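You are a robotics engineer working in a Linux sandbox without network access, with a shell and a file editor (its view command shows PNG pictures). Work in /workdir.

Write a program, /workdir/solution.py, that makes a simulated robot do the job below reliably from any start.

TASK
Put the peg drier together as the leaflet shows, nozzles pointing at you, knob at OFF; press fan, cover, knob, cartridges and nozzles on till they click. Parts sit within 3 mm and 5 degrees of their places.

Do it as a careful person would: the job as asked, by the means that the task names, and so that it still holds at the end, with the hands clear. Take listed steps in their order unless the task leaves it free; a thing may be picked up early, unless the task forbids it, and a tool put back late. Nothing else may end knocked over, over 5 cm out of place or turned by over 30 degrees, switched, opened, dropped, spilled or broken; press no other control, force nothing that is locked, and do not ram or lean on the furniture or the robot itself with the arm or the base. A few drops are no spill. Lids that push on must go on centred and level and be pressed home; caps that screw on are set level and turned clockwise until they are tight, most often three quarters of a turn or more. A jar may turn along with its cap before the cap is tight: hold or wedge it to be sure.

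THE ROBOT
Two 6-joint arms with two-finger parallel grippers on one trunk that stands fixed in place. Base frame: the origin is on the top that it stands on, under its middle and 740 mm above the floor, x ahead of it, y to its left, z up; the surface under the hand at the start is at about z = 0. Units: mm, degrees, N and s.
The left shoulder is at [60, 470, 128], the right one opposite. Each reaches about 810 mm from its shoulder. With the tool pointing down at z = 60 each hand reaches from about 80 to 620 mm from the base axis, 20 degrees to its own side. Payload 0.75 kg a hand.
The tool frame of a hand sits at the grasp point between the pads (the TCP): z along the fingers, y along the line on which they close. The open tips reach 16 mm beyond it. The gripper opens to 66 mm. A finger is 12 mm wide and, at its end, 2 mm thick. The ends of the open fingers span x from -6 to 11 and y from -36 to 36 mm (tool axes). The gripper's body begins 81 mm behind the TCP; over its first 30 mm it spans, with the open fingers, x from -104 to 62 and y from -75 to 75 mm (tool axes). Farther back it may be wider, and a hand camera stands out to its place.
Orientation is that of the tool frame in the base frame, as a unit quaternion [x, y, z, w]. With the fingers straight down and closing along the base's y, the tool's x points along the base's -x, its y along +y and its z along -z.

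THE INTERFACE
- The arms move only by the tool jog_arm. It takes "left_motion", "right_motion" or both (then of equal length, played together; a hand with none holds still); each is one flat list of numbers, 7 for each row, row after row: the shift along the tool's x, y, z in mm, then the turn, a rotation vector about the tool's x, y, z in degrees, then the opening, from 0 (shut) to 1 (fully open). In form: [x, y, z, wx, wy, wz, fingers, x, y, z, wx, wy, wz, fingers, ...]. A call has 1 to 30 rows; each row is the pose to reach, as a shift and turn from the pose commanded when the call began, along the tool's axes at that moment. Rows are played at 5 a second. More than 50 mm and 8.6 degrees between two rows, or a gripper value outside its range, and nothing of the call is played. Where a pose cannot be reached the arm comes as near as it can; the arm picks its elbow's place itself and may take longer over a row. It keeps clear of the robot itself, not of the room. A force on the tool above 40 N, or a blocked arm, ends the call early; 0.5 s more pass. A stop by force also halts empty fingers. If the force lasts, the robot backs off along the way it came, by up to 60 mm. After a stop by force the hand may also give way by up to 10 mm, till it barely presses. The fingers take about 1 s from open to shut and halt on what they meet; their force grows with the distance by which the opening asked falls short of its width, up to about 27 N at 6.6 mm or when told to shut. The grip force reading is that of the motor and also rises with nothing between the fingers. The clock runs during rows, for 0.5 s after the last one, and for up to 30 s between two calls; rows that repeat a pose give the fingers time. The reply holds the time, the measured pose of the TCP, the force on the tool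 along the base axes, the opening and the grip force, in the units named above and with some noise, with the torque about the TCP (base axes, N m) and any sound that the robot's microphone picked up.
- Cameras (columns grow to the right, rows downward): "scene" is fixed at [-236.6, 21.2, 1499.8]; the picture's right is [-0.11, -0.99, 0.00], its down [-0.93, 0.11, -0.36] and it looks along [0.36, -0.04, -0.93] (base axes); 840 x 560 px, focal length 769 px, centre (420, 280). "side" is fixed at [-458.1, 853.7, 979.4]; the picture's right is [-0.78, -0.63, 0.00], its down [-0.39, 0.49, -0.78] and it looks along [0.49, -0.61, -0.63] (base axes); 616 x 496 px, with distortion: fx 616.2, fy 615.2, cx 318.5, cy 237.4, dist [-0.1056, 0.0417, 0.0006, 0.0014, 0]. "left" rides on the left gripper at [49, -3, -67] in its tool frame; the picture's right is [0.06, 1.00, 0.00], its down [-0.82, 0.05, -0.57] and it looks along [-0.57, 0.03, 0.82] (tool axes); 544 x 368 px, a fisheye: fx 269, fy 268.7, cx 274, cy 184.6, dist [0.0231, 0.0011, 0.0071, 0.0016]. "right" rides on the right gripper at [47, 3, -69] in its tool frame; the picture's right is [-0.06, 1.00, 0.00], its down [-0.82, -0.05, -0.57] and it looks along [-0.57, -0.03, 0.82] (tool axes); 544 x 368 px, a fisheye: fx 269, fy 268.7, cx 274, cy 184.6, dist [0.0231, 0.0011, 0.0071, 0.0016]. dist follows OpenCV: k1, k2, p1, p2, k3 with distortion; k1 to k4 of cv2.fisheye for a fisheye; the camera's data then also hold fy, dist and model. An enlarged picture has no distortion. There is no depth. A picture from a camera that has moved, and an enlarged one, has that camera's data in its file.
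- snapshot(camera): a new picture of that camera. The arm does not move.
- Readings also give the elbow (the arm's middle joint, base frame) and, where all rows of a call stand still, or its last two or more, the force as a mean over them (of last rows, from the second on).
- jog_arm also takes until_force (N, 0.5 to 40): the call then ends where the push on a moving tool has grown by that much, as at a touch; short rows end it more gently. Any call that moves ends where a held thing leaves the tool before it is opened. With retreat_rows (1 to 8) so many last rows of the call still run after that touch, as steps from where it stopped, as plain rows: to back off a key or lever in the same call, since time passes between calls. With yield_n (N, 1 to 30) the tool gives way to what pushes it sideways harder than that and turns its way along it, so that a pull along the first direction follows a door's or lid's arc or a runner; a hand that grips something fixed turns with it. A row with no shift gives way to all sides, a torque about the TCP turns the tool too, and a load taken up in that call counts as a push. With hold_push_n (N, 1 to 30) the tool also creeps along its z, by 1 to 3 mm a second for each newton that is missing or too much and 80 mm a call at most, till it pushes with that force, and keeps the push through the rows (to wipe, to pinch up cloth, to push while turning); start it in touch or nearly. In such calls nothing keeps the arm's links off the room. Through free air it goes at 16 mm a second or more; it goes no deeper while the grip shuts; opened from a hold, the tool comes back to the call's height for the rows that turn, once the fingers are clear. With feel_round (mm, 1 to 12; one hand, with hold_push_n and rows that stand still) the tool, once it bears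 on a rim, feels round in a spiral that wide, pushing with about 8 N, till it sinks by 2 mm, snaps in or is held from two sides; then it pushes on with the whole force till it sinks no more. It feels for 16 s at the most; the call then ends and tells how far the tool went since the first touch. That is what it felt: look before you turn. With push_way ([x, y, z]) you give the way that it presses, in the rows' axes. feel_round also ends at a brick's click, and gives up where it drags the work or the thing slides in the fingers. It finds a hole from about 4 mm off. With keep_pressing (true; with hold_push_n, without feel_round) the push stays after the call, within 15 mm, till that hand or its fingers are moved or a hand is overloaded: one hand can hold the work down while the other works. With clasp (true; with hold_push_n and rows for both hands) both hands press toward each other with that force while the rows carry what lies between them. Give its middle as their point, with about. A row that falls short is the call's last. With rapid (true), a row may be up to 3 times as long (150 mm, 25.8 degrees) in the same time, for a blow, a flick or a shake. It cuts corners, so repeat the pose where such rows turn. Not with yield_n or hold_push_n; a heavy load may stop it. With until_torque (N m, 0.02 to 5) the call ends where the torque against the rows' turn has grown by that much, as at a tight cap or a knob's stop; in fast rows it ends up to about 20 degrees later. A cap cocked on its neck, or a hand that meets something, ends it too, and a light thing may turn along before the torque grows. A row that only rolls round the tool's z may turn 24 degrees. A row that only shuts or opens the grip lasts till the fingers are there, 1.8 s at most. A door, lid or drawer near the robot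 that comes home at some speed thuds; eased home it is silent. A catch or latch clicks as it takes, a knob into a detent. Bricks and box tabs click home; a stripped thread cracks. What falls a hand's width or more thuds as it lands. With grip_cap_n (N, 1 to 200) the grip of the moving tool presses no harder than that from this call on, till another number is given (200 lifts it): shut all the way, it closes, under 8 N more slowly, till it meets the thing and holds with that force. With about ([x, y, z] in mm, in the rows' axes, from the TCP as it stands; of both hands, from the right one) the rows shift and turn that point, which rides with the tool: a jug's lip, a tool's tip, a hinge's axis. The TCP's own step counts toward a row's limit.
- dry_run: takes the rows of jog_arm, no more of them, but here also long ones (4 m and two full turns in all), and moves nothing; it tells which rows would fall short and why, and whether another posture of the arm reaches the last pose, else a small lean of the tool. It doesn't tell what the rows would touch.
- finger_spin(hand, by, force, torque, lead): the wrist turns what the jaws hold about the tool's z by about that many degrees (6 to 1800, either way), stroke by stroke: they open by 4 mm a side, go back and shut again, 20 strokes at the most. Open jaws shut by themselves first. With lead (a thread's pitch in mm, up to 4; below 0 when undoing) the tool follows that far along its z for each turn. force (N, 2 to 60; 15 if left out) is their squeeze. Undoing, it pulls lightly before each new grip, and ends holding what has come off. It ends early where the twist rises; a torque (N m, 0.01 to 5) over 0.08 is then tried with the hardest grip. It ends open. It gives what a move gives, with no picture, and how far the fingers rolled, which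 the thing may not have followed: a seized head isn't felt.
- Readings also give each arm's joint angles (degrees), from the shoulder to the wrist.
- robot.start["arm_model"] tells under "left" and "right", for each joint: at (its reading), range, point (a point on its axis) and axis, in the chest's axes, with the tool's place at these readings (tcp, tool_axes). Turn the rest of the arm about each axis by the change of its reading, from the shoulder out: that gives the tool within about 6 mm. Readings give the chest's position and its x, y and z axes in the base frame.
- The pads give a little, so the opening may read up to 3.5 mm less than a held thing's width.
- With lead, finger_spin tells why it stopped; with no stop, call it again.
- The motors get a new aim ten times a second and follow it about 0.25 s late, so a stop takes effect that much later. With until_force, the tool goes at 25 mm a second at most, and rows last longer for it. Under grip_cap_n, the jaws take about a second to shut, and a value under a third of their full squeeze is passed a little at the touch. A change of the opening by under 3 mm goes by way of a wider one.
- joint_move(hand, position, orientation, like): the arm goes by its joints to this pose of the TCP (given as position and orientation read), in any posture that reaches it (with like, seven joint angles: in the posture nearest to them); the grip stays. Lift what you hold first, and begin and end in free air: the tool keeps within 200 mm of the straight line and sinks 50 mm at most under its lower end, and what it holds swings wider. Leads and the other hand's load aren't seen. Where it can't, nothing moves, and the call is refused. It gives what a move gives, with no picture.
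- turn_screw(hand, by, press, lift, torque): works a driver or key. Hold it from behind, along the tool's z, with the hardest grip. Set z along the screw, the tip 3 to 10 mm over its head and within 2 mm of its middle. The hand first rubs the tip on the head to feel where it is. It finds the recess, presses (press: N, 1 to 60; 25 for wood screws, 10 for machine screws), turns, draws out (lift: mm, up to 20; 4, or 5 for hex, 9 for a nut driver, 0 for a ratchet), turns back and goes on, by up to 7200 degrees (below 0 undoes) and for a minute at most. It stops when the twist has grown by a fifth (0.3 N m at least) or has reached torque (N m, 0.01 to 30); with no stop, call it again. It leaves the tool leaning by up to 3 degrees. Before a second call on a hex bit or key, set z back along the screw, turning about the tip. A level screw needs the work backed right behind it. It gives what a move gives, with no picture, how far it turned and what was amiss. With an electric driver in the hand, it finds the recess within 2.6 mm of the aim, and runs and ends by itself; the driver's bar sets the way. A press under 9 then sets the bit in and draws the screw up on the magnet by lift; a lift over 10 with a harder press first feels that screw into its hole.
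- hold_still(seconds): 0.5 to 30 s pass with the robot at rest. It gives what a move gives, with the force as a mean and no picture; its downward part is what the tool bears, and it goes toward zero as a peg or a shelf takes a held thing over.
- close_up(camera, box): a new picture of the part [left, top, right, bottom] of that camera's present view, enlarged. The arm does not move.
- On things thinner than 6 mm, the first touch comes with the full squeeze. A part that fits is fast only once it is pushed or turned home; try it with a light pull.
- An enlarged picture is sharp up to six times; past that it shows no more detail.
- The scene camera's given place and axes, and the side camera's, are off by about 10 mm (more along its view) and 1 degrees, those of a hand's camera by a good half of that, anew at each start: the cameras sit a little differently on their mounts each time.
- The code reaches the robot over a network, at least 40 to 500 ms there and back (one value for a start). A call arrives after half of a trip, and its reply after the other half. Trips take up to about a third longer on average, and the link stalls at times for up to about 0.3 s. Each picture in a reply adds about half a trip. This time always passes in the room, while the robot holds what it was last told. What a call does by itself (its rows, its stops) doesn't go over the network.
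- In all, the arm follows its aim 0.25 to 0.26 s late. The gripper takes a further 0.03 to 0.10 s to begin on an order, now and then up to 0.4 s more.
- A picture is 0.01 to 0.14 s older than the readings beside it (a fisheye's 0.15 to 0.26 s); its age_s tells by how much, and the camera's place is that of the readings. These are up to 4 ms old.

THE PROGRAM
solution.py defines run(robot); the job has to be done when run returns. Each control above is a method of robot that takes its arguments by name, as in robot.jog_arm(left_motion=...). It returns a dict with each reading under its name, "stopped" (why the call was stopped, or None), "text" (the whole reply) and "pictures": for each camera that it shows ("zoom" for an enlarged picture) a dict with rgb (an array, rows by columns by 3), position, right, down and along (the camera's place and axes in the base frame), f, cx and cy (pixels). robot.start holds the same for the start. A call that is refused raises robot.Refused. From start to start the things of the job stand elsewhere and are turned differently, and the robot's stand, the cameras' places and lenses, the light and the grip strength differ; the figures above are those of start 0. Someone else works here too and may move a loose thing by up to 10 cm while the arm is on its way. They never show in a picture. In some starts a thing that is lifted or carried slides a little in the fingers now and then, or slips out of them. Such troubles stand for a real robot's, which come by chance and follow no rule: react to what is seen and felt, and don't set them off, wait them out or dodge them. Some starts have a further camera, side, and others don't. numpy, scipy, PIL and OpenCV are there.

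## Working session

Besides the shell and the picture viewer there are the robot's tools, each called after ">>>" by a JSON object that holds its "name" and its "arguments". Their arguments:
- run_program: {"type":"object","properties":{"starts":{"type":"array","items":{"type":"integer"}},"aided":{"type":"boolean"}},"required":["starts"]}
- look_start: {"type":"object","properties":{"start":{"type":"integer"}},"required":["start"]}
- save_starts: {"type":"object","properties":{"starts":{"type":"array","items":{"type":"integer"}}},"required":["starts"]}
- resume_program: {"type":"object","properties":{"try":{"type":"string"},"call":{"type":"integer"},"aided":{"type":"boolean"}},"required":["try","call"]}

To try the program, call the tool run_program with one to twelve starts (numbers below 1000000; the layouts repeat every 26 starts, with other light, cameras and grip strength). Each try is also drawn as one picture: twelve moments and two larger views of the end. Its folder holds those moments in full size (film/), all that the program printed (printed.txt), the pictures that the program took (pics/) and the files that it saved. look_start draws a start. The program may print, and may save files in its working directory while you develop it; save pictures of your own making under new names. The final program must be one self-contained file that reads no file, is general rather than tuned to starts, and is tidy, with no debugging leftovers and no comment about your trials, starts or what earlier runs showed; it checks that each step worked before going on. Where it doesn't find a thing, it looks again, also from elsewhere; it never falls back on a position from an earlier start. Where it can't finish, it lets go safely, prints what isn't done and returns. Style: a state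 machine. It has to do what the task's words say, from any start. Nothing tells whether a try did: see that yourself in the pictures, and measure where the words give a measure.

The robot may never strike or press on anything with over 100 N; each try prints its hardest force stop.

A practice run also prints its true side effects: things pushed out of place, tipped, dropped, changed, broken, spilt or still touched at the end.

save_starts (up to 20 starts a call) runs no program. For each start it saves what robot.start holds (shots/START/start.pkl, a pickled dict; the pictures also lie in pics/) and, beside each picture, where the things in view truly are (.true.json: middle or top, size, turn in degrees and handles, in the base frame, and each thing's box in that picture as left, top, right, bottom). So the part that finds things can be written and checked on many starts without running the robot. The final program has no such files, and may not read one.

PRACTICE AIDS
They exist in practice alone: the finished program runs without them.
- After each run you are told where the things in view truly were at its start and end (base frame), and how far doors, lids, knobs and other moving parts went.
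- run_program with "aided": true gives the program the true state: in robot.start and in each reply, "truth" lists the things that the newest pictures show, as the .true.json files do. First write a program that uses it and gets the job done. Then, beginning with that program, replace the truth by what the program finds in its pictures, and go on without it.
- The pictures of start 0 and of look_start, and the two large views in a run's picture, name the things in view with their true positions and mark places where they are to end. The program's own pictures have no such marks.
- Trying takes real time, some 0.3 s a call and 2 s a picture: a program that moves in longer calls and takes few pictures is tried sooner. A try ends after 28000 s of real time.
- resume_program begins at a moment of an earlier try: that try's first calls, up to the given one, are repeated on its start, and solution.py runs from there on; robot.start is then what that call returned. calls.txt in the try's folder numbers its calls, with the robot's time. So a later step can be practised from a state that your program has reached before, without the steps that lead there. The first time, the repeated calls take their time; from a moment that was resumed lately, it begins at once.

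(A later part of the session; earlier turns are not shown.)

```bash
cd /workdir; cat src/d_arm.py
```

```text
# ---------------------------------------------------------------- the arms

SHOULDERS = {"left": (60, 470, 128), "right": (60, -470, 128)}
ELBOW, FOREARM, HAND = (59.55, 0, 300), 300.0, 199.8
LOWEST = np.array([-110, -70, 20, -150, 10, -168.0])
HIGHEST = np.array([110, 66, 160, 150, 120, 168.0])
STOWED = np.array([0, -12, 38, 0, 30, 0.0])
SAG = np.array([0, -0.8, -0.45, 0, -0.07, 0])
FRICTION = np.array([0.17, 0.65, 0.45, 0.1, 0.17, 0.1])
LEAST_REVERSAL = np.array([0.06, 0.3, 0.3, 0.25, 0.25, 0.2])
STIFFNESS = np.array([1100, 6900, 5900, 1200, 1300, 1000.0])
FULL_OPENING = 66.0
PAD = 10.0

FINGER = np.array([[16, -2, 8, 0, 2], [-42, -24, 24, 5, 27], [-56, -29, 27, 7, 27], [-74, -21, 18, 7, 27.0]])
UPPER_ARM = [block((-25, 25), (-25, 25), (130, 315))]
LOWER_ARM = [block((-45, 45), (-48, 48), (-30, 100)), block((-28, 28), (-28, 28), (90, 180)),
             block((-45, 45), (-48, 48), (170, 330))]
GRIPPER = [block((-22, 28), (-76, 76), (-105, -72)), block((-40, 14), (-24, 24), (-135, -85)),
           block((-118, -62), (-23, 23), (-138, -93)), block((-65, -40), (-15, 15), (-135, -110)),
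           block((38, 64), (-16, 16), (-98, -72)), block((-35, 35), (-40, 40), (-220, -135))]
LINK_BEADS = [np.vstack([solid.beads() for solid in link]) + [0, 0, 0, 4] for link in (UPPER_ARM, LOWER_ARM, GRIPPER)]


def finger_points(opening, way):
    """Points on the surface of one finger; FINGER holds its sections as z, x from, x to, y from, y to."""
    heights = np.array([16, 10, 2, -8, -19, -30, -42, -56, -74])
    sections = np.array([np.interp(-heights, -FINGER[:, 0], column) for column in FINGER.T]).T
    return np.array([(x, way * (opening / 2 + y), z) for z, x0, x1, y0, y1 in sections
                     for x in (x0, (x0 + x1) / 2, x1) for y in (y0, y1)])


def hand_beads(opening):
    points = np.vstack([finger_points(opening, way) for way in (-1, 1)])
    return np.vstack([LINK_BEADS[2], np.column_stack([points, np.zeros(len(points))])])


def links(foot, joints):
    """The poses of upper arm, forearm and tool."""
    waist, shoulder, elbow, roll, pitch, spin = np.moveaxis(joints, -1, 0)
    upper = foot @ turn(Z, waist) @ turn(Y, shoulder)
    lower = upper @ shift(*ELBOW) @ turn(Y, elbow)
    return upper, lower, lower @ shift(z=FOREARM) @ turn(Z, roll) @ turn(Y, pitch) @ turn(Z, spin) @ shift(z=HAND)


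def solve(foot, tool):
    """The joint angles for tool poses; not a number where the arm is too short."""
    tool = inv(foot) @ tool
    x, y, z = np.moveaxis(place_of(tool) - HAND * tool[..., :3, Z], -1, 0)
    upper, crook, out = norm(np.array(ELBOW)), np.arctan2(ELBOW[X], ELBOW[Z]), np.hypot(x, y)
    cosine = (out ** 2 + z ** 2 - upper ** 2 - FOREARM ** 2) / (2 * upper * FOREARM)
    bend = np.arccos(np.where(np.abs(cosine) <= 1, cosine, np.nan))
    lean = np.arctan2(out, z) - np.arctan2(FOREARM * np.sin(bend), upper + FOREARM * np.cos(bend))
    waist, shoulder, elbow = np.degrees([np.arctan2(y, x), lean - crook, bend + crook])
    wrist = turn(Y, -shoulder - elbow) @ turn(Z, -waist) @ tool
    roll, spin = np.arctan2(wrist[..., Y, Z], wrist[..., X, Z]), np.arctan2(wrist[..., Z, Y], -wrist[..., Z, X])
    return np.stack([waist, shoulder, elbow, np.degrees(roll), tilt_of(wrist), np.degrees(spin)], -1)


def slack(joints):
    """How far the joints are from a limit, or the wrist from the waist's axis; negative if not allowed."""
    wrist_out = np.sin(np.radians(joints[..., 1] + 11)) + np.sin(np.radians(joints[..., 1] + joints[..., 2]))
    room = np.minimum(np.minimum(joints - LOWEST, HIGHEST - joints).min(-1), 100 * (wrist_out - 0.3))
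    return np.nan_to_num(room, nan=-99.0)


def between(start, end, spacing):
    """Joint angles from start to end, so close that no point of the arm moves much more than `spacing`."""
    travel = np.radians(np.abs(end - start)) @ [500, 500, 400, 180, 200, 100]
    return np.linspace(start, end, 2 + int(travel / spacing))


class Setback(Exception):
    """A step did not work; the job looks again and plans anew."""


class Arm:
    """One arm with its gripper and camera.

    `reading`, `aim` and commands are in the robot's own terms; `joints` and `tool` are corrected by the
    calibration, which is `foot`, `offsets` and `mount`.
    """

    def __init__(self, robot, side):
        self.robot, self.side = robot, side
        self.nominal = self.foot = shift(*SHOULDERS[side])
        self.offsets, self.mount = np.zeros(6), np.eye(4)
        self.held, self.grasp, self.grip = None, None, 1.0
        self.ways, self.clicked = np.zeros(6), False
        self.note(robot.start)
        self.aim = self.reading
        self.lens = robot.start["pictures"][side]
        self.white, self.bracket = white_of(self.lens), inv(self.reading) @ camera_pose(self.lens)

    def note(self, reply):
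        self.reading = shift(*reply[f"{self.side}_position"])
        self.reading[:3, :3] = Rotation.from_quat(reply[f"{self.side}_orientation"]).as_matrix()
        self.opening, self.angles = reply[f"{self.side}_opening"], reply[f"{self.side}_joint angles"]
        self.clicked |= any(sound in reply["text"] for sound in ("snap", "click"))

    def solve(self, tool):
        return solve(self.foot, tool)

    def tool_at(self, joints):
        return links(self.foot, joints)[2]

    @property
    def joints(self):
        return solve(self.nominal, self.reading) + self.offsets

    @property
    def command(self):
        return solve(self.nominal, self.aim) + self.offsets

    @property
    def tool(self):
        return self.tool_at(self.joints)

    @property
    def camera(self):
        """The camera's pose in the tool frame."""
        return self.bracket @ self.mount

    def slopes(self, point):
        """How a point of the tool moves with each joint, in mm a degree."""
        places = carry(self.tool_at(self.joints + 0.01 * np.eye(7, 6)), [point])[:, 0]
        return (places[:6] - places[6]).T / 0.01

    def fingers(self):
        return [Solid(finger_points(self.opening, way)).at(self.tool) for way in (-1, 1)]

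    def solids(self, joints=None):
        poses = links(self.foot, self.joints if joints is None else joints)
        fingers = [Solid(finger_points(self.opening, way)) for way in (-1, 1)]
        return [solid.at(pose) for link, pose in zip((UPPER_ARM, LOWER_ARM, GRIPPER + fingers), poses) for solid in link]

    def gaps(self, joints, solids, opening=None, load=None, limit=30):
        """The room round the arm in each of the postures, with the beads of a load given in the tool frame."""
        hand = hand_beads(self.opening if opening is None else opening)
        beads = [*LINK_BEADS[:2], hand if load is None else np.vstack([hand, load])]
        centres = np.concatenate([carry(pose, b[:, :3]) for pose, b in zip(links(self.foot, joints), beads)], -2)
        return clearance(centres, np.concatenate([b[:, 3] for b in beads]), solids, limit)

    def load(self):
        if self.held is None:
            return None
        beads = self.held.model.beads
        return np.column_stack([carry(self.grasp, beads[:, :3]), beads[:, 3]])

    def look(self, points):
        """An enlarged picture that holds the given points, taken once the arm has come to rest."""
        time.sleep(0.5)
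        local = carry(inv(self.tool @ self.camera), points)
        pixels = unit(local[:, :2]) * np.arctan2(norm(local[:, :2]), local[:, Z])[:, None] * self.lens["f"]
        picture = close_up(self.robot, self.side, pixels + [self.lens["cx"], self.lens["cy"]])
        self.reading = camera_pose(picture) @ inv(self.bracket)
        view = View.of(picture, self.tool @ self.camera, self.white)
        view.screens = self.fingers()
        return view

    def rows(self, commands):
        """The rows of a call that commands these postures."""
        poses = links(self.nominal, np.asarray(commands) - self.offsets)[2]
        return poses, np.column_stack([motion_of(inv(self.aim) @ poses), np.full(len(poses), self.grip)])

    def jog(self, commands):
        jog_together({self: commands})

    def take_aim(self):
        """Makes sure of the commanded pose, which the readings do not tell."""
        turned = Rotation.from_matrix(self.aim[:3, :3]).as_quat().tolist()
        self.note(self.robot.joint_move(hand=self.side, position=place_of(self.aim).tolist(), orientation=turned,
                                        like=self.angles))

    def lead(self, path):
        """Commands for a row of postures, each ahead by what gravity and friction take."""
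        commands, last = [], self.joints
        for joints in path:
            self.ways = np.where(np.abs(joints - last) > 0.1, np.sign(joints - last), self.ways)
            commands, last = commands + [joints + SAG + self.ways * FRICTION], joints
        return commands

    def play(self, commands):
        """Plays commanded postures, adding rows where a step is too long for one."""
        rows = [self.command]
        for end in commands:
            tools = self.tool_at(np.linspace(rows[-1], end, 11))
            steps = 10 * motion_of(inv(tools[:-1]) @ tools[1:])
            count = 1 + int(max(norm(steps[:, :3]).max() / 47, norm(steps[:, 3:]).max() / 8.2))
            rows += list(np.linspace(rows[-1], end, count + 1)[1:])
        rows = np.array(rows[1:])
        while len(rows):
            count = np.sum(np.maximum.accumulate(norm(self.rows(rows[:30])[1][:, 3:6])) < 165)
            self.jog(rows[:count])
            rows = rows[count:]

    def follow(self, path):
        """Takes the joints through the postures in free air."""
        self.play(self.lead(path))
        if np.abs(self.command - self.joints - SAG).max() > 1.6:
            self.take_aim()
        if np.abs(path[-1] - self.joints).max() > 5:
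            raise Setback(f"the {self.side} arm did not get where it was sent")

    def line(self, goal, step=15.0):
        """Moves the tool straight to the goal, by `step` mm a row."""
        start = self.tool
        motion = motion_of(inv(start) @ goal)
        count = 1 + int(max(norm(motion[:3]), 4 * norm(motion[3:])) / step)
        path = self.solve(start @ pose_of(motion * np.linspace(0, 1, count + 1)[1:, None]))
        if slack(path).min() < -4:
            raise Setback(f"the {self.side} arm cannot follow a line")
        self.play(self.lead(path))

    def ease(self, goal, point, run_up=0.0, step=5.0):
        """A short move that puts a point of the tool in its place, sparing the joints small reversals.

        `run_up` keeps the waist short by so many degrees, so that the next move finds it under way.
        """
        joints, command, slopes = self.joints, self.command, self.slopes(point)
        steps = self.solve(goal) - [run_up, 0, 0, 0, 0, 0] - joints
        if not np.abs(steps).max() < 45:
            raise Setback(f"the {self.side} arm cannot reach its aim")
        idle = np.abs(steps) < np.where(np.sign(steps) == self.ways, 0.03, LEAST_REVERSAL)
        missing, free = slopes @ (steps * idle), slopes * ~idle
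        steps = steps * ~idle + np.linalg.solve(free.T @ free + np.eye(6), free.T @ missing)
        kept = np.clip(command - joints, SAG - FRICTION - 0.4, SAG + FRICTION + 0.4)
        lead = np.where(np.sign(steps) == self.ways, kept, SAG + np.sign(steps) * FRICTION)
        self.ways = np.where(idle, self.ways, np.sign(steps))
        shares = np.linspace(0, 1, 2 + int(norm(slopes @ steps) / step))[1:, None]
        self.play(np.where(idle, command, joints + lead + shares * steps))

    def miss(self, goal, point):
        """How far a point of the tool is from where it would be at the goal."""
        return (carry(self.tool, [point]) - carry(goal, [point]))[0]

    def settle(self, goal, point, way, tolerance):
        """Eases to the goal till a point of the tool is on the line through it along the way."""
        for _ in range(5):
            self.ease(goal, point)
            miss = self.miss(goal, point)
            if norm(np.cross(miss, way)) < tolerance and abs(miss @ way) < 2.5:
                break

    def press(self, goal, point, force):
        """Commands what it takes to bear straight down at a point of the tool, with the tool at the goal."""
        torques = -force * np.degrees(self.slopes(point)[Z])
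        self.ways = np.where(np.abs(torques) > 30 * force, np.sign(torques), self.ways)
        command = self.solve(goal) + SAG + np.where(np.abs(torques) > 30 * force, self.ways, 0) * FRICTION
        if not np.abs(command - self.joints).max() < 45:
            raise Setback(f"the {self.side} arm cannot reach its aim")
        command += torques / STIFFNESS
        count = 2 + int(norm(self.slopes(point) @ (command - self.command)) / 4)
        self.play(np.linspace(self.command, command, count + 1)[1:])

    def relax(self):
        """Takes back any push, leaving the tool where it is."""
        self.play([self.joints + SAG])

    def route(self, goal, solids):
        """The shortest clear way to a posture, over a few postures in between."""
        start, load = self.joints, self.load()
        need = min(20, self.gaps(np.array([start, goal]), solids, load=load).min() - 2)
        lifts = [end - [0, lift, 0, 0, 0, 0] for end in (start, goal) for lift in (8, 18, 35)]
        random = np.random.default_rng(0)
        for count in (0, 30, 120):
            mixes = start + random.uniform(size=(count, 6)) * (goal - start)
            mixes += random.normal(size=(count, 6)) * [15, 15, 20, 15, 20, 15] - [0, 15, 10, 0, 0, 0]
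            stops = np.vstack([lifts, mixes])
            stops = np.vstack([start, goal, stops[(self.gaps(stops, solids, load=load) > 15) & (slack(stops) > 0)]])
            lengths, checked = norm((stops[:, None] - stops) * [1, 1, 1, 0.5, 0.5, 0.3]) + 10, set()
            for _ in range(150):
                total, before = dijkstra(lengths, indices=0, return_predecessors=True)
                if np.isinf(total[1]):
                    break
                order = [1]
                while order[0] != 0:
                    order.insert(0, before[order[0]])
                for a, b in set(zip(order, order[1:])) - checked:
                    if self.gaps(between(stops[a], stops[b], 25), solids, load=load).min() < need:
                        lengths[a, b] = lengths[b, a] = 0
                        break
                    checked.add((a, b))
                else:
                    return stops[order]
        raise Setback(f"no clear way for the {self.side} arm")

    def travel(self, goal, solids):
        """Moves to a posture by a clear way, starting and stopping gently."""
        if slack(goal) < -4:
            raise Setback(f"the {self.side} arm cannot reach its aim")
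        stops = self.route(goal, solids)
        dense = np.vstack([between(a, b, 8) for a, b in zip(stops, stops[1:])])
        poses = self.tool_at(dense)
        steps = motion_of(inv(poses[:-1]) @ poses[1:])
        paces = np.maximum(norm(steps[:, :3]) / 36, norm(steps[:, 3:]) / 7)
        clock = np.append(0, np.maximum(paces, np.abs(np.diff(dense, axis=0)).max(1) / 9).cumsum())
        count = int(clock[-1]) + 3
        speeds = np.minimum(1, np.minimum(np.arange(1, count + 1), np.arange(count, 0, -1)) / 3)
        times = speeds.cumsum() / speeds.sum() * clock[-1]
        self.follow(np.array([np.interp(times, clock, column) for column in dense.T]).T)

        self.grip = float(np.clip(opening / FULL_OPENING, 0, 1))
        self.jog([self.command] * 2)


def jog_together(commands):
    """Plays commanded postures for one arm, or as many for each of both, in one call."""
    plans = {arm: arm.rows(postures) for arm, postures in commands.items()}
    motions = {f"{arm.side}_motion": rows.ravel().round(3).tolist() for arm, (_, rows) in plans.items()}
    reply = next(iter(plans)).robot.jog_arm(**motions)
    for arm, (poses, _) in plans.items():
        arm.note(reply)
        arm.aim = arm.reading if reply["stopped"] else poses[-1]
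    if reply["stopped"]:
        raise Setback(reply["stopped"])
    if "out of reach" in reply["text"]:
        raise Setback("a pose was out of reach")


def close_up(robot, camera, pixels):
    """An enlarged picture of the part of a camera's view that holds the given pixels."""
    size = np.array(robot.start["pictures"][camera]["rgb"].shape[1::-1])
    low, high = pixels.min(0).clip(0, size - 60), pixels.max(0).clip(60, size)
    spare = np.maximum(60 - (high - low), 0) / 2
    box = np.append(low - spare, high + spare).round().astype(int).tolist()
    return robot.close_up(camera=camera, box=box)["pictures"]["zoom"]


def scene_view(robot, scale=0.8):
    """Enlarged pictures of the table from the scene camera, joined into one that looks straight down."""
    wide = robot.start["pictures"]["scene"]
    camera = View.of(wide, camera_pose(wide), white_of(wide))
    space = block((-130, 780), (-680, 640), (0, 170)).corners
    ground = np.array([camera.eye + (corner - camera.eye) * camera.eye[Z] / (camera.eye - corner)[Z] for corner in space])
    left, far, size = ground[:, Y].max(), ground[:, X].max(), (np.ptp(ground, axis=0)[[Y, X]] / scale).astype(int)
    grid = np.mgrid[:size[1], :size[0]].astype(np.float32) * scale
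    spots = camera.pixels(np.dstack([far - grid[0], left - grid[1], 0 * grid[0]]))
    pixels = camera.pixels(space).clip(0, camera.size)
    zoom = np.clip(camera.depths(np.array([300, 0, 0])) / camera.f / scale, 1.5, 3.5)
    counts = np.ceil(np.ptp(pixels, axis=0) / camera.size * zoom - 0.2).astype(int)
    cuts = [np.linspace(low, high, count + 1) for low, high, count in zip(pixels.min(0), pixels.max(0), counts)]
    rgb = sample(wide["rgb"], spots) * 0
    for (x0, x1), (y0, y1) in product(*(zip(cut, cut[1:]) for cut in cuts)):
        inside = cv2.inRange(spots, (x0 - 0.5, y0 - 0.5), (x1 - 0.5, y1 - 0.5)) > 0
        if inside.mean() > 0.002:
            tile = close_up(robot, "scene", np.array([(x0 - 3, y0 - 3), (x1 + 3, y1 + 3)]))
            within = (spots[inside] - camera.centre) * tile["f"] / camera.f + [tile["cx"] - 0.5, tile["cy"] - 0.5]
            full = np.zeros_like(spots)
            full[inside] = within
            rgb[inside] = sample(tile["rgb"], full)[inside]
    picture = {"rgb": rgb, "known": rgb.any(2, keepdims=True), "f": camera.eye[Z] / scale,
               "cx": (left - camera.eye[Y]) / scale + 0.5, "cy": (far - camera.eye[X]) / scale + 0.5}
    return View.of(picture, shift(*camera.eye) @ turn(Z, -90) @ turn(X, 180), white_of(wide))
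```

```bash
cd /workdir; cat src/e_survey.py
```

```text
# ---------------------------------------------------------------- finding things

TRUNK = [lathe((30, 0), (30, 620)), block((-200, 60), (-105, 105), (590, 760))]
FEET = [lathe((58, 0), (58, 30))] + [
    solid.at(shift(x, y)) for x, y, _ in SHOULDERS.values()
    for solid in (lathe((105, 0), (105, 22)), lathe((80, 0), (80, 175)), block((-200, 0), (-50, 50), (0, 75)))]
FLOOR = block((-900, 1500), (-1200, 1500), (-60, -2))
WALLS = [block((400, 900), (-1200, 1500), (0, 1500)), block((-1200, 900), (-1000, -600), (0, 1500)),
         block((-900, 900), (640, 1500), (0, 300))]
CLUTTER = block((-300, 900), (-900, 1500), (-60, 170))


def find_fixture(view, model, place, yaws, radius):
    """The pose of a large thing that stands within a radius of the place, turned by one of the angles."""
    coarse = view.part(np.array([(0, 0), view.size]), 0, 1 / 3)
    guesses = search(view, model, shift(*place) @ turn(Z, yaws), radius, view.screens)[:4]
    fits = [fit([coarse], model, guess, [10, 10, 0.3, 0.2, 0.2, 2], 8, tries=2) for guess in guesses]
    pose, agreement = max(fits, key=lambda entry: entry[1])
    if agreement < 0.35:
        raise Setback(f"the {model.name} was not found")
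    return level(pose, place[Z])


def find_base(view):
    """The base's pose as the view shows it; the white labels round the knob's pin tell its front."""
    guess = find_fixture(view, BASE, (320, 0, DECK), np.arange(0, 180, 3.0), 300)
    spots = np.vstack([LABELS + step for step in product(range(-6, 7, 2), range(-4, 5, 2), [0])])
    guess = max(guess @ turn(Z, np.array([0, 180])),
                key=lambda pose: sample(view.channel("bright"), view.pixels(carry(pose, spots))[None]).mean())
    return fit([view], BASE, guess, [10, 10, 20, 0.3, 0.3, 3], 4)[0]


def clues(view, shade):
    """The pixels that may belong to a part which shows in this shade."""
    if shade in HUES:
        return view.channel(shade) > 0.15
    slope = norm(np.dstack(np.gradient(view.channel("bright"))))
    return cv2.morphologyEx(np.uint8(slope > 0.03), cv2.MORPH_CLOSE, np.ones((9, 9))) & view.known > 0


def likeness(view, thing):
    """How far the picture shows a part's outline, and its colour within, from 0 to 1."""
    points = outline(view, thing.model, thing.pose)[0]
    inside = view.silhouette(thing.solids()) & (view.known > 0)
    if not (len(points) and inside.any()):
        return 0.0
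    shown = np.mean(view.shows(points) & ~view.hidden(points, view.screens, 1.5))
    if thing.model.shade in HUES:
        coloured = clues(view, thing.model.shade)[inside]
    else:
        coloured = (view.rgb[inside].mean(1) > 0.6) == (thing.model is TUBE)
    return np.sqrt(shown) * min(1.0, coloured.mean() / 0.6)


def play_of(thing, rise=1.5):
    """How far a resting part may be off a guess, along and about upright axes."""
    if thing.upright:
        return [8, 8, rise, 0.4, 0.4, 10 if thing.model.period else 0.1]
    return [8, 8, rise, 4, 4, 10]


def squared(model, pose):
    """The pose of a round part that lies or leans, spun so that its y axis is level."""
    if model.period or tilt_of(pose) < 10:
        return pose
    return pose @ turn(Z, np.degrees(np.arctan2(-pose[Z, Y], -pose[Z, X])))


class World:
    """What stands where."""

    def __init__(self):
        self.table, self.leaflet, self.rack, self.base = (Thing(model, None) for model in (TABLE, LEAFLET, RACK, BASE))
        self.steps, self.loose = leaflet_steps(), []
        self.seats = [seat for step in self.steps for seat in step]

    def at_seat(self, seat):
        return Thing(seat.model, self.base.pose @ seat.pose)

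    @property
    def seated(self):
        return [self.at_seat(seat) for seat in self.seats if seat.filled]

    def missing(self, model):
        return sum(seat.model is model and not seat.filled for seat in self.seats) - \
            sum(thing.model is model for thing in self.loose)

    def fixtures(self):
        return [wall.at(self.table.pose) for wall in WALLS] + TRUNK + FEET + solids_of([self.leaflet, self.rack])

    def things(self, without=()):
        return solids_of(thing for thing in [self.base] + self.loose + self.seated if thing not in without)

    def obstacles(self, without=()):
        return [FLOOR] + self.fixtures() + self.things(without)

    def find_fixtures(self, view):
        arms = view.screens
        self.leaflet.pose = find_fixture(view, LEAFLET, (520, 0, 0), np.arange(-120, -59, 2.0), 200)
        self.rack.pose = find_fixture(view, RACK, (400, -300, 0), np.arange(0, 360, 4.0), 300)
        view.screens = arms + self.leaflet.solids() + FEET
        self.table.pose = find_fixture(view, TABLE, (320, -25, 0), np.arange(-3, 3.1, 0.5), 150)
        view.screens = arms

    def floor_at(self, place):
        """The height of what a part would stand on there."""
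        tops = [solid for solid in self.rack.solids()[:2] + self.base.solids()[:1]
                if solid.heights(np.append(place[:2], solid.high[Z] - 3)).max() < 0]
        return max([solid.high[Z] for solid in tops], default=0.0)

    def onto_floor(self, view, model, pose):
        """The pose slid along the line of sight till the part rests on what is under it."""
        middle, corners = carry(pose, [model.middle])[0], carry(pose, model.corners)
        lowest = corners[:, Z].min()
        foot = corners[corners[:, Z] < lowest + 3].mean(0)
        for floor in (DECK, 32, 8, 0):
            slide = view.point_at(view.pixels(middle), floor + middle[Z] - lowest) - middle
            if floor == 0 or abs(self.floor_at(foot + slide) - floor) < 3:
                return shift(*slide) @ pose

    def explanations(self, view, model, pixel, blanks):
        """Yields the ways in which a part of this kind could rest at the pixel, each after its merit."""
        for index, rest in enumerate(model.rests):
            turns = turn(Z, np.arange(0, 360 if index else model.period + 1e-6, np.clip(500 / model.radius, 6, 15)))
            place = view.point_at(pixel, carry(rest, [model.middle])[0, Z])
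            for guess in search(view, model, shift(*place[:2]) @ turns @ rest, model.radius + 8, blanks)[:3]:
                thing = Thing(model, search(view, model, self.onto_floor(view, model, guess)[None], 12, blanks)[0])
                near = view.part(view.pixels(thing.corners).clip(0, view.size), 30, 0.75)
                thing.pose, agreement = fit([near], model, thing.pose, play_of(thing, 6), 3, tries=2)
                merit = agreement * likeness(near, thing) * (1 if index == 0 else 0.9 if model.height > 35 else 0.6)
                thing.pose = squared(model, self.onto_floor(view, model, thing.pose))
                yield merit, thing

    def find_parts(self, view):
        """Looks for the parts that are not yet accounted for, and adds them to the loose ones."""
        room = view.silhouette([block((-390, 390), (-588, 588), (-1, 0)).at(self.table.pose)])
        scale = view.scale_at(view.point_at(view.size / 2, 0))
        arms, size = view.screens, int(16 / scale) | 1
        for shade, anywhere in [(hue, True) for hue in ("teal", "green", "red", "orange")] + [("any", False), ("any", True)]:
            known = solids_of(self.loose + self.seated)
            backdrop = self.leaflet.solids() + arms + FEET * (shade == "any")
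            backdrop += [] if anywhere else solids_of([self.base, self.rack])
            mask = clues(view, shade) & room & ~view.silhouette(backdrop + known, 5 / scale)
            for _ in range(16):
                models = [model for model in HOLDS if model.shade == shade and self.missing(model) > 0]
                _, density, _, pixel = cv2.minMaxLoc(cv2.blur(np.float32(mask), (size, size)))
                if density < 0.3 or not models:
                    break
                view.screens = arms + known
                options = [option for model in models for option in self.explanations(view, model, pixel, known)]
                merit, thing = max(options, key=lambda option: option[0])
                if merit > 0.45:
                    self.loose.append(thing)
                    known += thing.solids()
                    mask &= ~view.silhouette(thing.solids(), 6 / scale)
                else:
                    mask &= cv2.circle(np.ones(mask.shape, np.uint8), pixel, int(22 / scale), 0, -1) > 0
        view.screens = arms
```

```bash
cd /workdir; cat src/f_plan.py src/g_calibration.py
```

```text
# ---------------------------------------------------------------- planning

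HEADINGS = np.arange(0, 360, 15.0)
LEANS = (-60, -48, -35, -25, -12, 0, 12, 25, 35, 48, 60)
FACING = -90.0


class Hold:
    """The ways to grip one kind of part: a row for each place of the pads and lean, a column for each heading.

    `widths` gives the part's width between the pads at the headings that suit it, or at any.
    """

    def __init__(self, model, places, widths, best_lean=0.0):
        self.model = model
        rows = np.array([(*place, lean, rank) for rank, place in enumerate(places) for lean in LEANS])
        aside, height, self.leans, rank = rows.T[..., None]
        self.grasps = turn(Z, HEADINGS) @ shift(aside, 0, height) @ turn(Y, 180 + self.leans) @ shift(z=-PAD)
        self.widths = np.array([widths.get(heading % 180, widths.get("any", np.inf)) for heading in HEADINGS])
        self.opening = min(max(widths.values()) + 15, FULL_OPENING)
        self.back = max(60, model.height - height.min() + 30)
        self.costs = ((self.leans - best_lean) / 30) ** 2 + rank.clip(0, 1) + np.where(np.isinf(self.widths), np.inf, 0)
        beads = np.vstack([hand_beads(self.opening), [48, 0, -68, 30]])
        way_in = self.grasps[:, :, None] @ shift(z=np.array([0, -15, -30, -50]))
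        self.costs[clearance(carry(way_in, beads[:, :3]), beads[:, 3], model.solids, 10).min(2) < 2.5] = np.inf

    def turned(self, costs, angle):
        """The costs of the grasps once the part is turned by the angle."""
        return np.roll(costs, -round(angle / 15), axis=1)

    def over_turns(self, costs):
        """The least cost of each grasp over the turns that leave the part looking the same, and that turn."""
        angles = np.arange(0, 360, self.model.period or 15)
        options = np.array([self.turned(costs, angle) for angle in angles])
        return options.min(0), angles[options.argmin(0)]


HOLDS = {hold.model: hold for hold in (
    Hold(FAN, [(0, 23)], {"any": 14}),
    Hold(FILTER, [(0, 18)], {"any": 51}),
    Hold(COVER, [(0, 16)], {"any": 59}),
    Hold(CARTRIDGE, [(0, 28)], {90: 18, 0: 30}),
    Hold(KNOB, [(0, 11)], {"any": 32}),
    Hold(TRAY, [(0, 10), (25, 10), (-25, 10)], {90: 58}),
    Hold(TUBE, [(0, 120), (0, 85)], {"any": 30}, -10),
    Hold(NOZZLE, [(0, 25)], {"any": 34}, -10),
)}


@dataclass
class Move:
    """One arm takes a part, with one of its Hold's grasps, to a pose on the table or in a seat."""
    cost: float
    arm: Arm = None
    thing: Thing = None
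    choice: tuple = None
    goal: np.ndarray = None
    seat: Seat = None


NO_MOVE = Move(np.inf)


def cheapest(moves):
    return min([NO_MOVE, *moves], key=lambda move: move.cost)


def least(costs):
    """The least of the costs, and its row and column."""
    return costs.min(), np.unravel_index(costs.argmin(), costs.shape)


def strain(joints):
    """A cost for postures near a joint's limit or at full stretch."""
    return np.where(slack(joints) > 0, 4 / (slack(joints).clip(0) + 2) + (joints[..., 2] < 35), np.inf)


def viewpoints(arm, target, distance, solids, room=25):
    """Clear postures from which the hand's camera sees the target, above the fingers, at that distance."""
    lean, heading, spin = np.array([(0, 0, spin) for spin in range(0, 360, 30)]
                                   + list(product((16, 32, 45), range(0, 360, 45), range(0, 360, 30)))).T
    sights = shift(*target) @ turn(Z, heading) @ turn(Y, 180 + lean) @ turn(Z, spin) @ shift(z=-distance)
    joints = arm.solve(sights @ inv(arm.camera @ turn(X, 12)))
    good = slack(joints) > 5
    if good.any():
        good[good] = arm.gaps(joints[good], solids, load=arm.load()) > room
    return joints[good], lean[good]


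class Planner:
    """Chooses which arm takes which part where, and how the base is turned."""

    def __init__(self, world, arms):
        self.world, self.arms = world, arms
        self.failures = []

    def costs(self, arm, model, pose, solids, lift=40.0, among=True):
        """For each grasp of a part at this pose, how awkward it is to reach, leave and lift from there."""
        hold = HOLDS[model]
        tools = pose @ hold.grasps
        joints = arm.solve(np.stack([tools, tools @ shift(z=-25), tools @ shift(z=-hold.back), shift(z=lift) @ tools], 2))
        costs = strain(joints).max(2)
        costs[(np.ptp(joints, axis=2).max(-1) > 60) | ~np.asarray(among)] = np.inf
        possible = np.isfinite(costs)
        if possible.any():
            gaps = arm.gaps(joints[possible], solids, hold.opening, limit=16).min(1)
            costs[possible] += np.where(gaps > 1.5, 16 / gaps.clip(1) - 1, np.inf)
        for tool in (tool for failed, tool in self.failures if failed is arm):
            apart = motion_of(inv(tool) @ tools.reshape(-1, 4, 4)).reshape(*costs.shape, 6)
            costs += 6 * np.exp(-(norm(apart) / 40) ** 2)
        return costs

    def pick_costs(self, arm, thing, without=()):
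        own = HOLDS[thing.model].costs
        return own + self.costs(arm, thing.model, thing.pose, self.world.obstacles([thing, *without]), among=np.isfinite(own))

    def seat_costs(self, arm, seat, solids):
        hold, well = HOLDS[seat.model], 9 * (seat.model is FAN)
        pose = shift(z=well) @ self.world.at_seat(seat).pose
        return hold.over_turns(self.costs(arm, seat.model, pose, solids, seat.entry + 30) + (hold.leans / 35) ** 4)

    def spots(self, model, arms, solids, count):
        """Roomy places on the table within the reach of all these arms, best first."""
        places = np.array(list(product(range(80, 600, 15), range(-570, 571, 15), [12.0])))
        places = places[(np.abs(carry(inv(self.world.table.pose), places)[:, :2]) < (360, 540)).all(1)]
        costs = sum(((norm(places - place_of(arm.foot)) - 400) / 200) ** 6 for arm in arms)
        places, costs = places[costs < 14], costs[costs < 14]
        gaps = clearance(places[:, None], np.array([min(model.radius, 28)]), solids, 70)
        costs, chosen = costs + np.where(gaps > 8, 100 / gaps.clip(1), np.inf), []
        while len(chosen) < count and np.isfinite(costs).any():
            chosen += [shift(*places[costs.argmin(), :2])]
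            costs[norm(places - places[costs.argmin()]) < 40] = np.inf
        return chosen

    def set_downs(self, arm, picks, onward=None, keep_out=(), without=()):
        """Yields moves that stand a part on the table; `picks` maps parts of one kind to their grasps' costs.

        `onward` is an arm that is to take the part from there, with the costs of its grasps at the seat.
        """
        picks = {thing: costs for thing, costs in picks.items() if np.isfinite(costs).any()}
        if not picks:
            return
        model = next(iter(picks)).model
        hold, arms = HOLDS[model], {arm, onward[0] if onward else arm}
        things = self.world.fixtures() + self.world.things([*without, *(picks if len(picks) == 1 else ())])
        for spot in self.spots(model, arms, things + list(keep_out), 6):
            there = {each: self.costs(each, model, spot, things + [FLOOR]) for each in arms}
            gaps = clearance(carry(spot @ turn(Z, HEADINGS), model.beads[:, :3]), model.beads[:, 3],
                             things + list(keep_out), 40)
            for angle, gap in zip(HEADINGS[gaps > 6], gaps[gaps > 6]):
                later = (hold.costs + hold.turned(there[onward[0]], angle) + onward[1]).min() if onward else 0
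                for thing, costs in picks.items():
                    cost, choice = least(costs + hold.turned(there[arm], angle))
                    yield Move(cost + later + 40 / gap, arm, thing, choice, spot @ turn(Z, angle))

    def toward(self, seat, without=()):
        """The best first move for filling a seat: straight there, or by way of the table."""
        things = [thing for thing in self.world.loose if thing.model is seat.model and thing not in without]
        picks = {arm: {thing: self.pick_costs(arm, thing, without) for thing in things} for arm in self.arms}
        places = {arm: self.seat_costs(arm, seat, self.world.obstacles(without)) for arm in self.arms}
        moves = []
        for arm, thing in product(self.arms, things):
            cost, choice = least(picks[arm][thing] + places[arm][0])
            moves += [Move(cost - 3, arm, thing, choice, seat.pose @ turn(Z, places[arm][1][choice]), seat)]
        for arm, other in product(self.arms, repeat=2):
            floor = min([costs.min() for costs in picks[arm].values()], default=np.inf) + places[other][0].min()
            if floor + 3 < cheapest(moves).cost:
                moves += self.set_downs(arm, picks[arm], (other, places[other][0]), without=without)
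        return cheapest(moves)

    def aside(self, thing, keep_out):
        """The best move that gets a part out of the way."""
        return cheapest(move for arm in self.arms
                        for move in self.set_downs(arm, {thing: self.pick_costs(arm, thing)}, keep_out=keep_out))

    def hemmed_in(self, seat, step):
        """How hard a seat would be to reach if it were the last of its step."""
        others = solids_of(self.world.at_seat(other) for other in step if other is not seat)
        solids = self.world.obstacles(self.world.loose) + others
        return min((self.seat_costs(arm, seat, solids)[0] + HOLDS[seat.model].costs).min() for arm in self.arms)

    def next_move(self, step):
        """The next move of a step, which may be to shift a part that is in the way."""
        seats = [seat for seat in step if not seat.filled]
        if len(seats) > 1:
            seats.sort(key=lambda seat: -self.hemmed_in(seat, step))
        move = self.toward(seats[0])
        if move is not NO_MOVE:
            return move
        wanted = [thing for thing in self.world.loose if thing.model is seats[0].model] + [self.world.at_seat(seats[0])]
        for thing in sorted(self.world.loose, key=lambda thing: min(norm(thing.middle - near.middle) for near in wanted)):
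            if self.toward(seats[0], [thing]) is not NO_MOVE:
                keep_out = [lathe((130, 0), (130, 60)).at(level(near.pose, 0)) for near in wanted + [thing]]
                move = self.aside(thing, keep_out)
                if move is not NO_MOVE:
                    return move
        return cheapest(self.toward(seat) for seat in seats[1:])

    def base_paths(self):
        """Ways to slide the base to a free place and turn its front to the robot, best first.

        Each comes with the poses of its first stroke, the room it sweeps and the parts that stand there.
        """
        start, fixtures = self.world.base.pose, self.world.fixtures()
        rim = np.vstack([rectangle(0, 0, z, 162, 97, spacing=20)[:, :3] for z in (-50, -12)] + [BASE.solids[0].corners])
        needed, options = wrap(FACING - yaw_of(start)), []
        for x, y, angle in product(range(255, 346, 15), range(-60, 91, 15), {needed, needed - 360 * np.sign(needed)}):
            if abs(angle) > 200:
                continue
            turns = np.linspace(0, angle, 2 + int(abs(angle) / 5))
            slides = np.linspace(place_of(start), (x, y, DECK), 6)
            path = np.vstack([shift(*slides.T), shift(x, y, DECK) @ turn(Z, turns[1:])]) @ turn(Z, yaw_of(start))
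            gaps = clearance(carry(path, rim), np.zeros(1), fixtures, 15)
            if gaps.min() < min(gaps[0] - 1, 10) or gaps[5:].min() < 10:
                continue
            swept = [BASE.solids[0].at(pose) for pose in path]
            ahead = [thing for thing in self.world.loose
                     if clearance(carry(thing.pose, thing.model.beads[:, :3]), thing.model.beads[:, 3], swept, 20) < 10]
            first = path[:6 + np.sum(np.abs(turns[1:]) <= (abs(angle) / 2 if abs(angle) > 110 else 111))]
            cost = len(ahead) + np.hypot(x - 300, y + 10) / 50 + norm(slides[-1] - slides[0]) / 100 + abs(angle) / 100
            options += [(cost, first, swept, ahead)]
        return [option[1:] for option in sorted(options, key=lambda option: option[0])]

    def pin_paths(self, path):
        """Tool poses for both arms whose shut fingers, in opposite sockets, take the base along the path."""
        lean, heading, spin = np.array([(0, 0, spin) for spin in range(0, 360, 30)]
                                       + list(product((12, 25), range(0, 360, 45), range(0, 360, 45)))).T
        hands = turn(Z, heading) @ turn(Y, 180 + lean) @ turn(Z, spin) @ shift(-3, 0, -12)
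        solids, best = self.world.obstacles([self.world.base]), (np.inf, None)
        for socket in SOCKETS:
            total, tools, others = 0.0, {}, []
            for arm, way in zip(self.arms, (1, -1)):
                tips = carry(path, [(way * socket[X], way * socket[Y], 1)])[:, 0]
                options = shift(*np.vstack([tips[0] + (0, 0, 50), tips, tips[-1] + (0, 0, 50)]).T) @ hands[:, None]
                joints = arm.solve(options)
                costs = strain(joints).max(1) + (lean / 20) ** 2
                costs[np.abs(np.diff(joints, axis=1)).max((1, 2)) > 25] = np.inf
                possible = np.isfinite(costs)
                if not possible.any():
                    break
                gaps = np.min([arm.gaps(joints[possible, k], solids + (others[k] if others else []), 0)
                               for k in range(joints.shape[1])], 0)
                costs[possible] += np.where(gaps > 8, 60 / gaps.clip(1), np.inf)
                total, tools[arm] = total + costs.min(), options[costs.argmin()]
                others = [arm.solids(posture) for posture in joints[costs.argmin()]] if np.isfinite(total) else []
            else:
                best = min(best, (total, tools), key=lambda entry: entry[0])
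        return best[1]

    def next_for_base(self):
        """What to do next for turning the base: a move that clears a part away, or else the hands' paths."""
        for path, swept, ahead in self.base_paths()[:12]:
            move = cheapest(self.aside(thing, swept) for thing in ahead[:1]) if ahead else NO_MOVE
            for thing in ahead[1:]:
                move = self.aside(thing, swept) if move is NO_MOVE else move
            if move is not NO_MOVE:
                return move, None
            tools = None if ahead else self.pin_paths(path)
            if tools:
                return None, (path, tools)
        raise Setback("there is no way to turn the base")


# ---------------------------------------------------------------- calibration against the base

def calibration_postures(arm, target, solids, count=7):
    """Postures that see the target and differ from one another as much as they can."""
    options = np.vstack([viewpoints(arm, target, distance, solids, 29)[0] for distance in (260, 320)])
    options = options[(slack(options) > 12) & (np.abs(options[:, 3]) < 70)]
    if len(options) < count:
        raise Setback(f"the {arm.side} arm cannot look at the base")
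    chosen = [np.median(options, 0)]
    for _ in range(count):
        chosen += [options[norm((options[:, None] - np.array(chosen)) * [2, 2, 1, 1, 1.5, 0.5]).min(1).argmax()]]
    return sorted(chosen[1:], key=lambda joints: joints[5])


def adjust(sightings, base):
    """Corrects the arms and the base's pose till the sightings agree; gives the misfit of each in mm.

    `sightings` holds for each arm a list of its joint readings, each with the base's pose as the camera saw it.
    """
    start = base.pose

    def misfits(values):
        base.pose, errors = start @ shift(*values[:2]) @ turn(Z, values[2]), []
        for (arm, seen), (offsets, mount, foot) in zip(sightings.items(), values[3:].reshape(-1, 3, 6)):
            arm.offsets, arm.mount, arm.foot = offsets, pose_of(mount), arm.nominal @ pose_of(foot)
            joints, poses = map(np.array, zip(*seen))
            errors += [motion_of(inv(base.pose) @ arm.tool_at(joints + offsets) @ arm.camera @ poses)]
        return np.vstack(errors) * [1, 1, 1, 3.5, 3.5, 3.5]

    spread = np.array([40, 40, 6] + [2, 2, 2, 2, 2, 2, 5, 5, 7, 0.6, 0.6, 0.6, 4, 4, 2, 0.3, 0.3, 0.01] * len(sightings))
    best = least_squares(lambda values: np.append(misfits(values) / 0.35, values / spread), np.zeros(len(spread)),
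                         loss="soft_l1", x_scale=spread, max_nfev=25)
    return norm(misfits(best.x))
```

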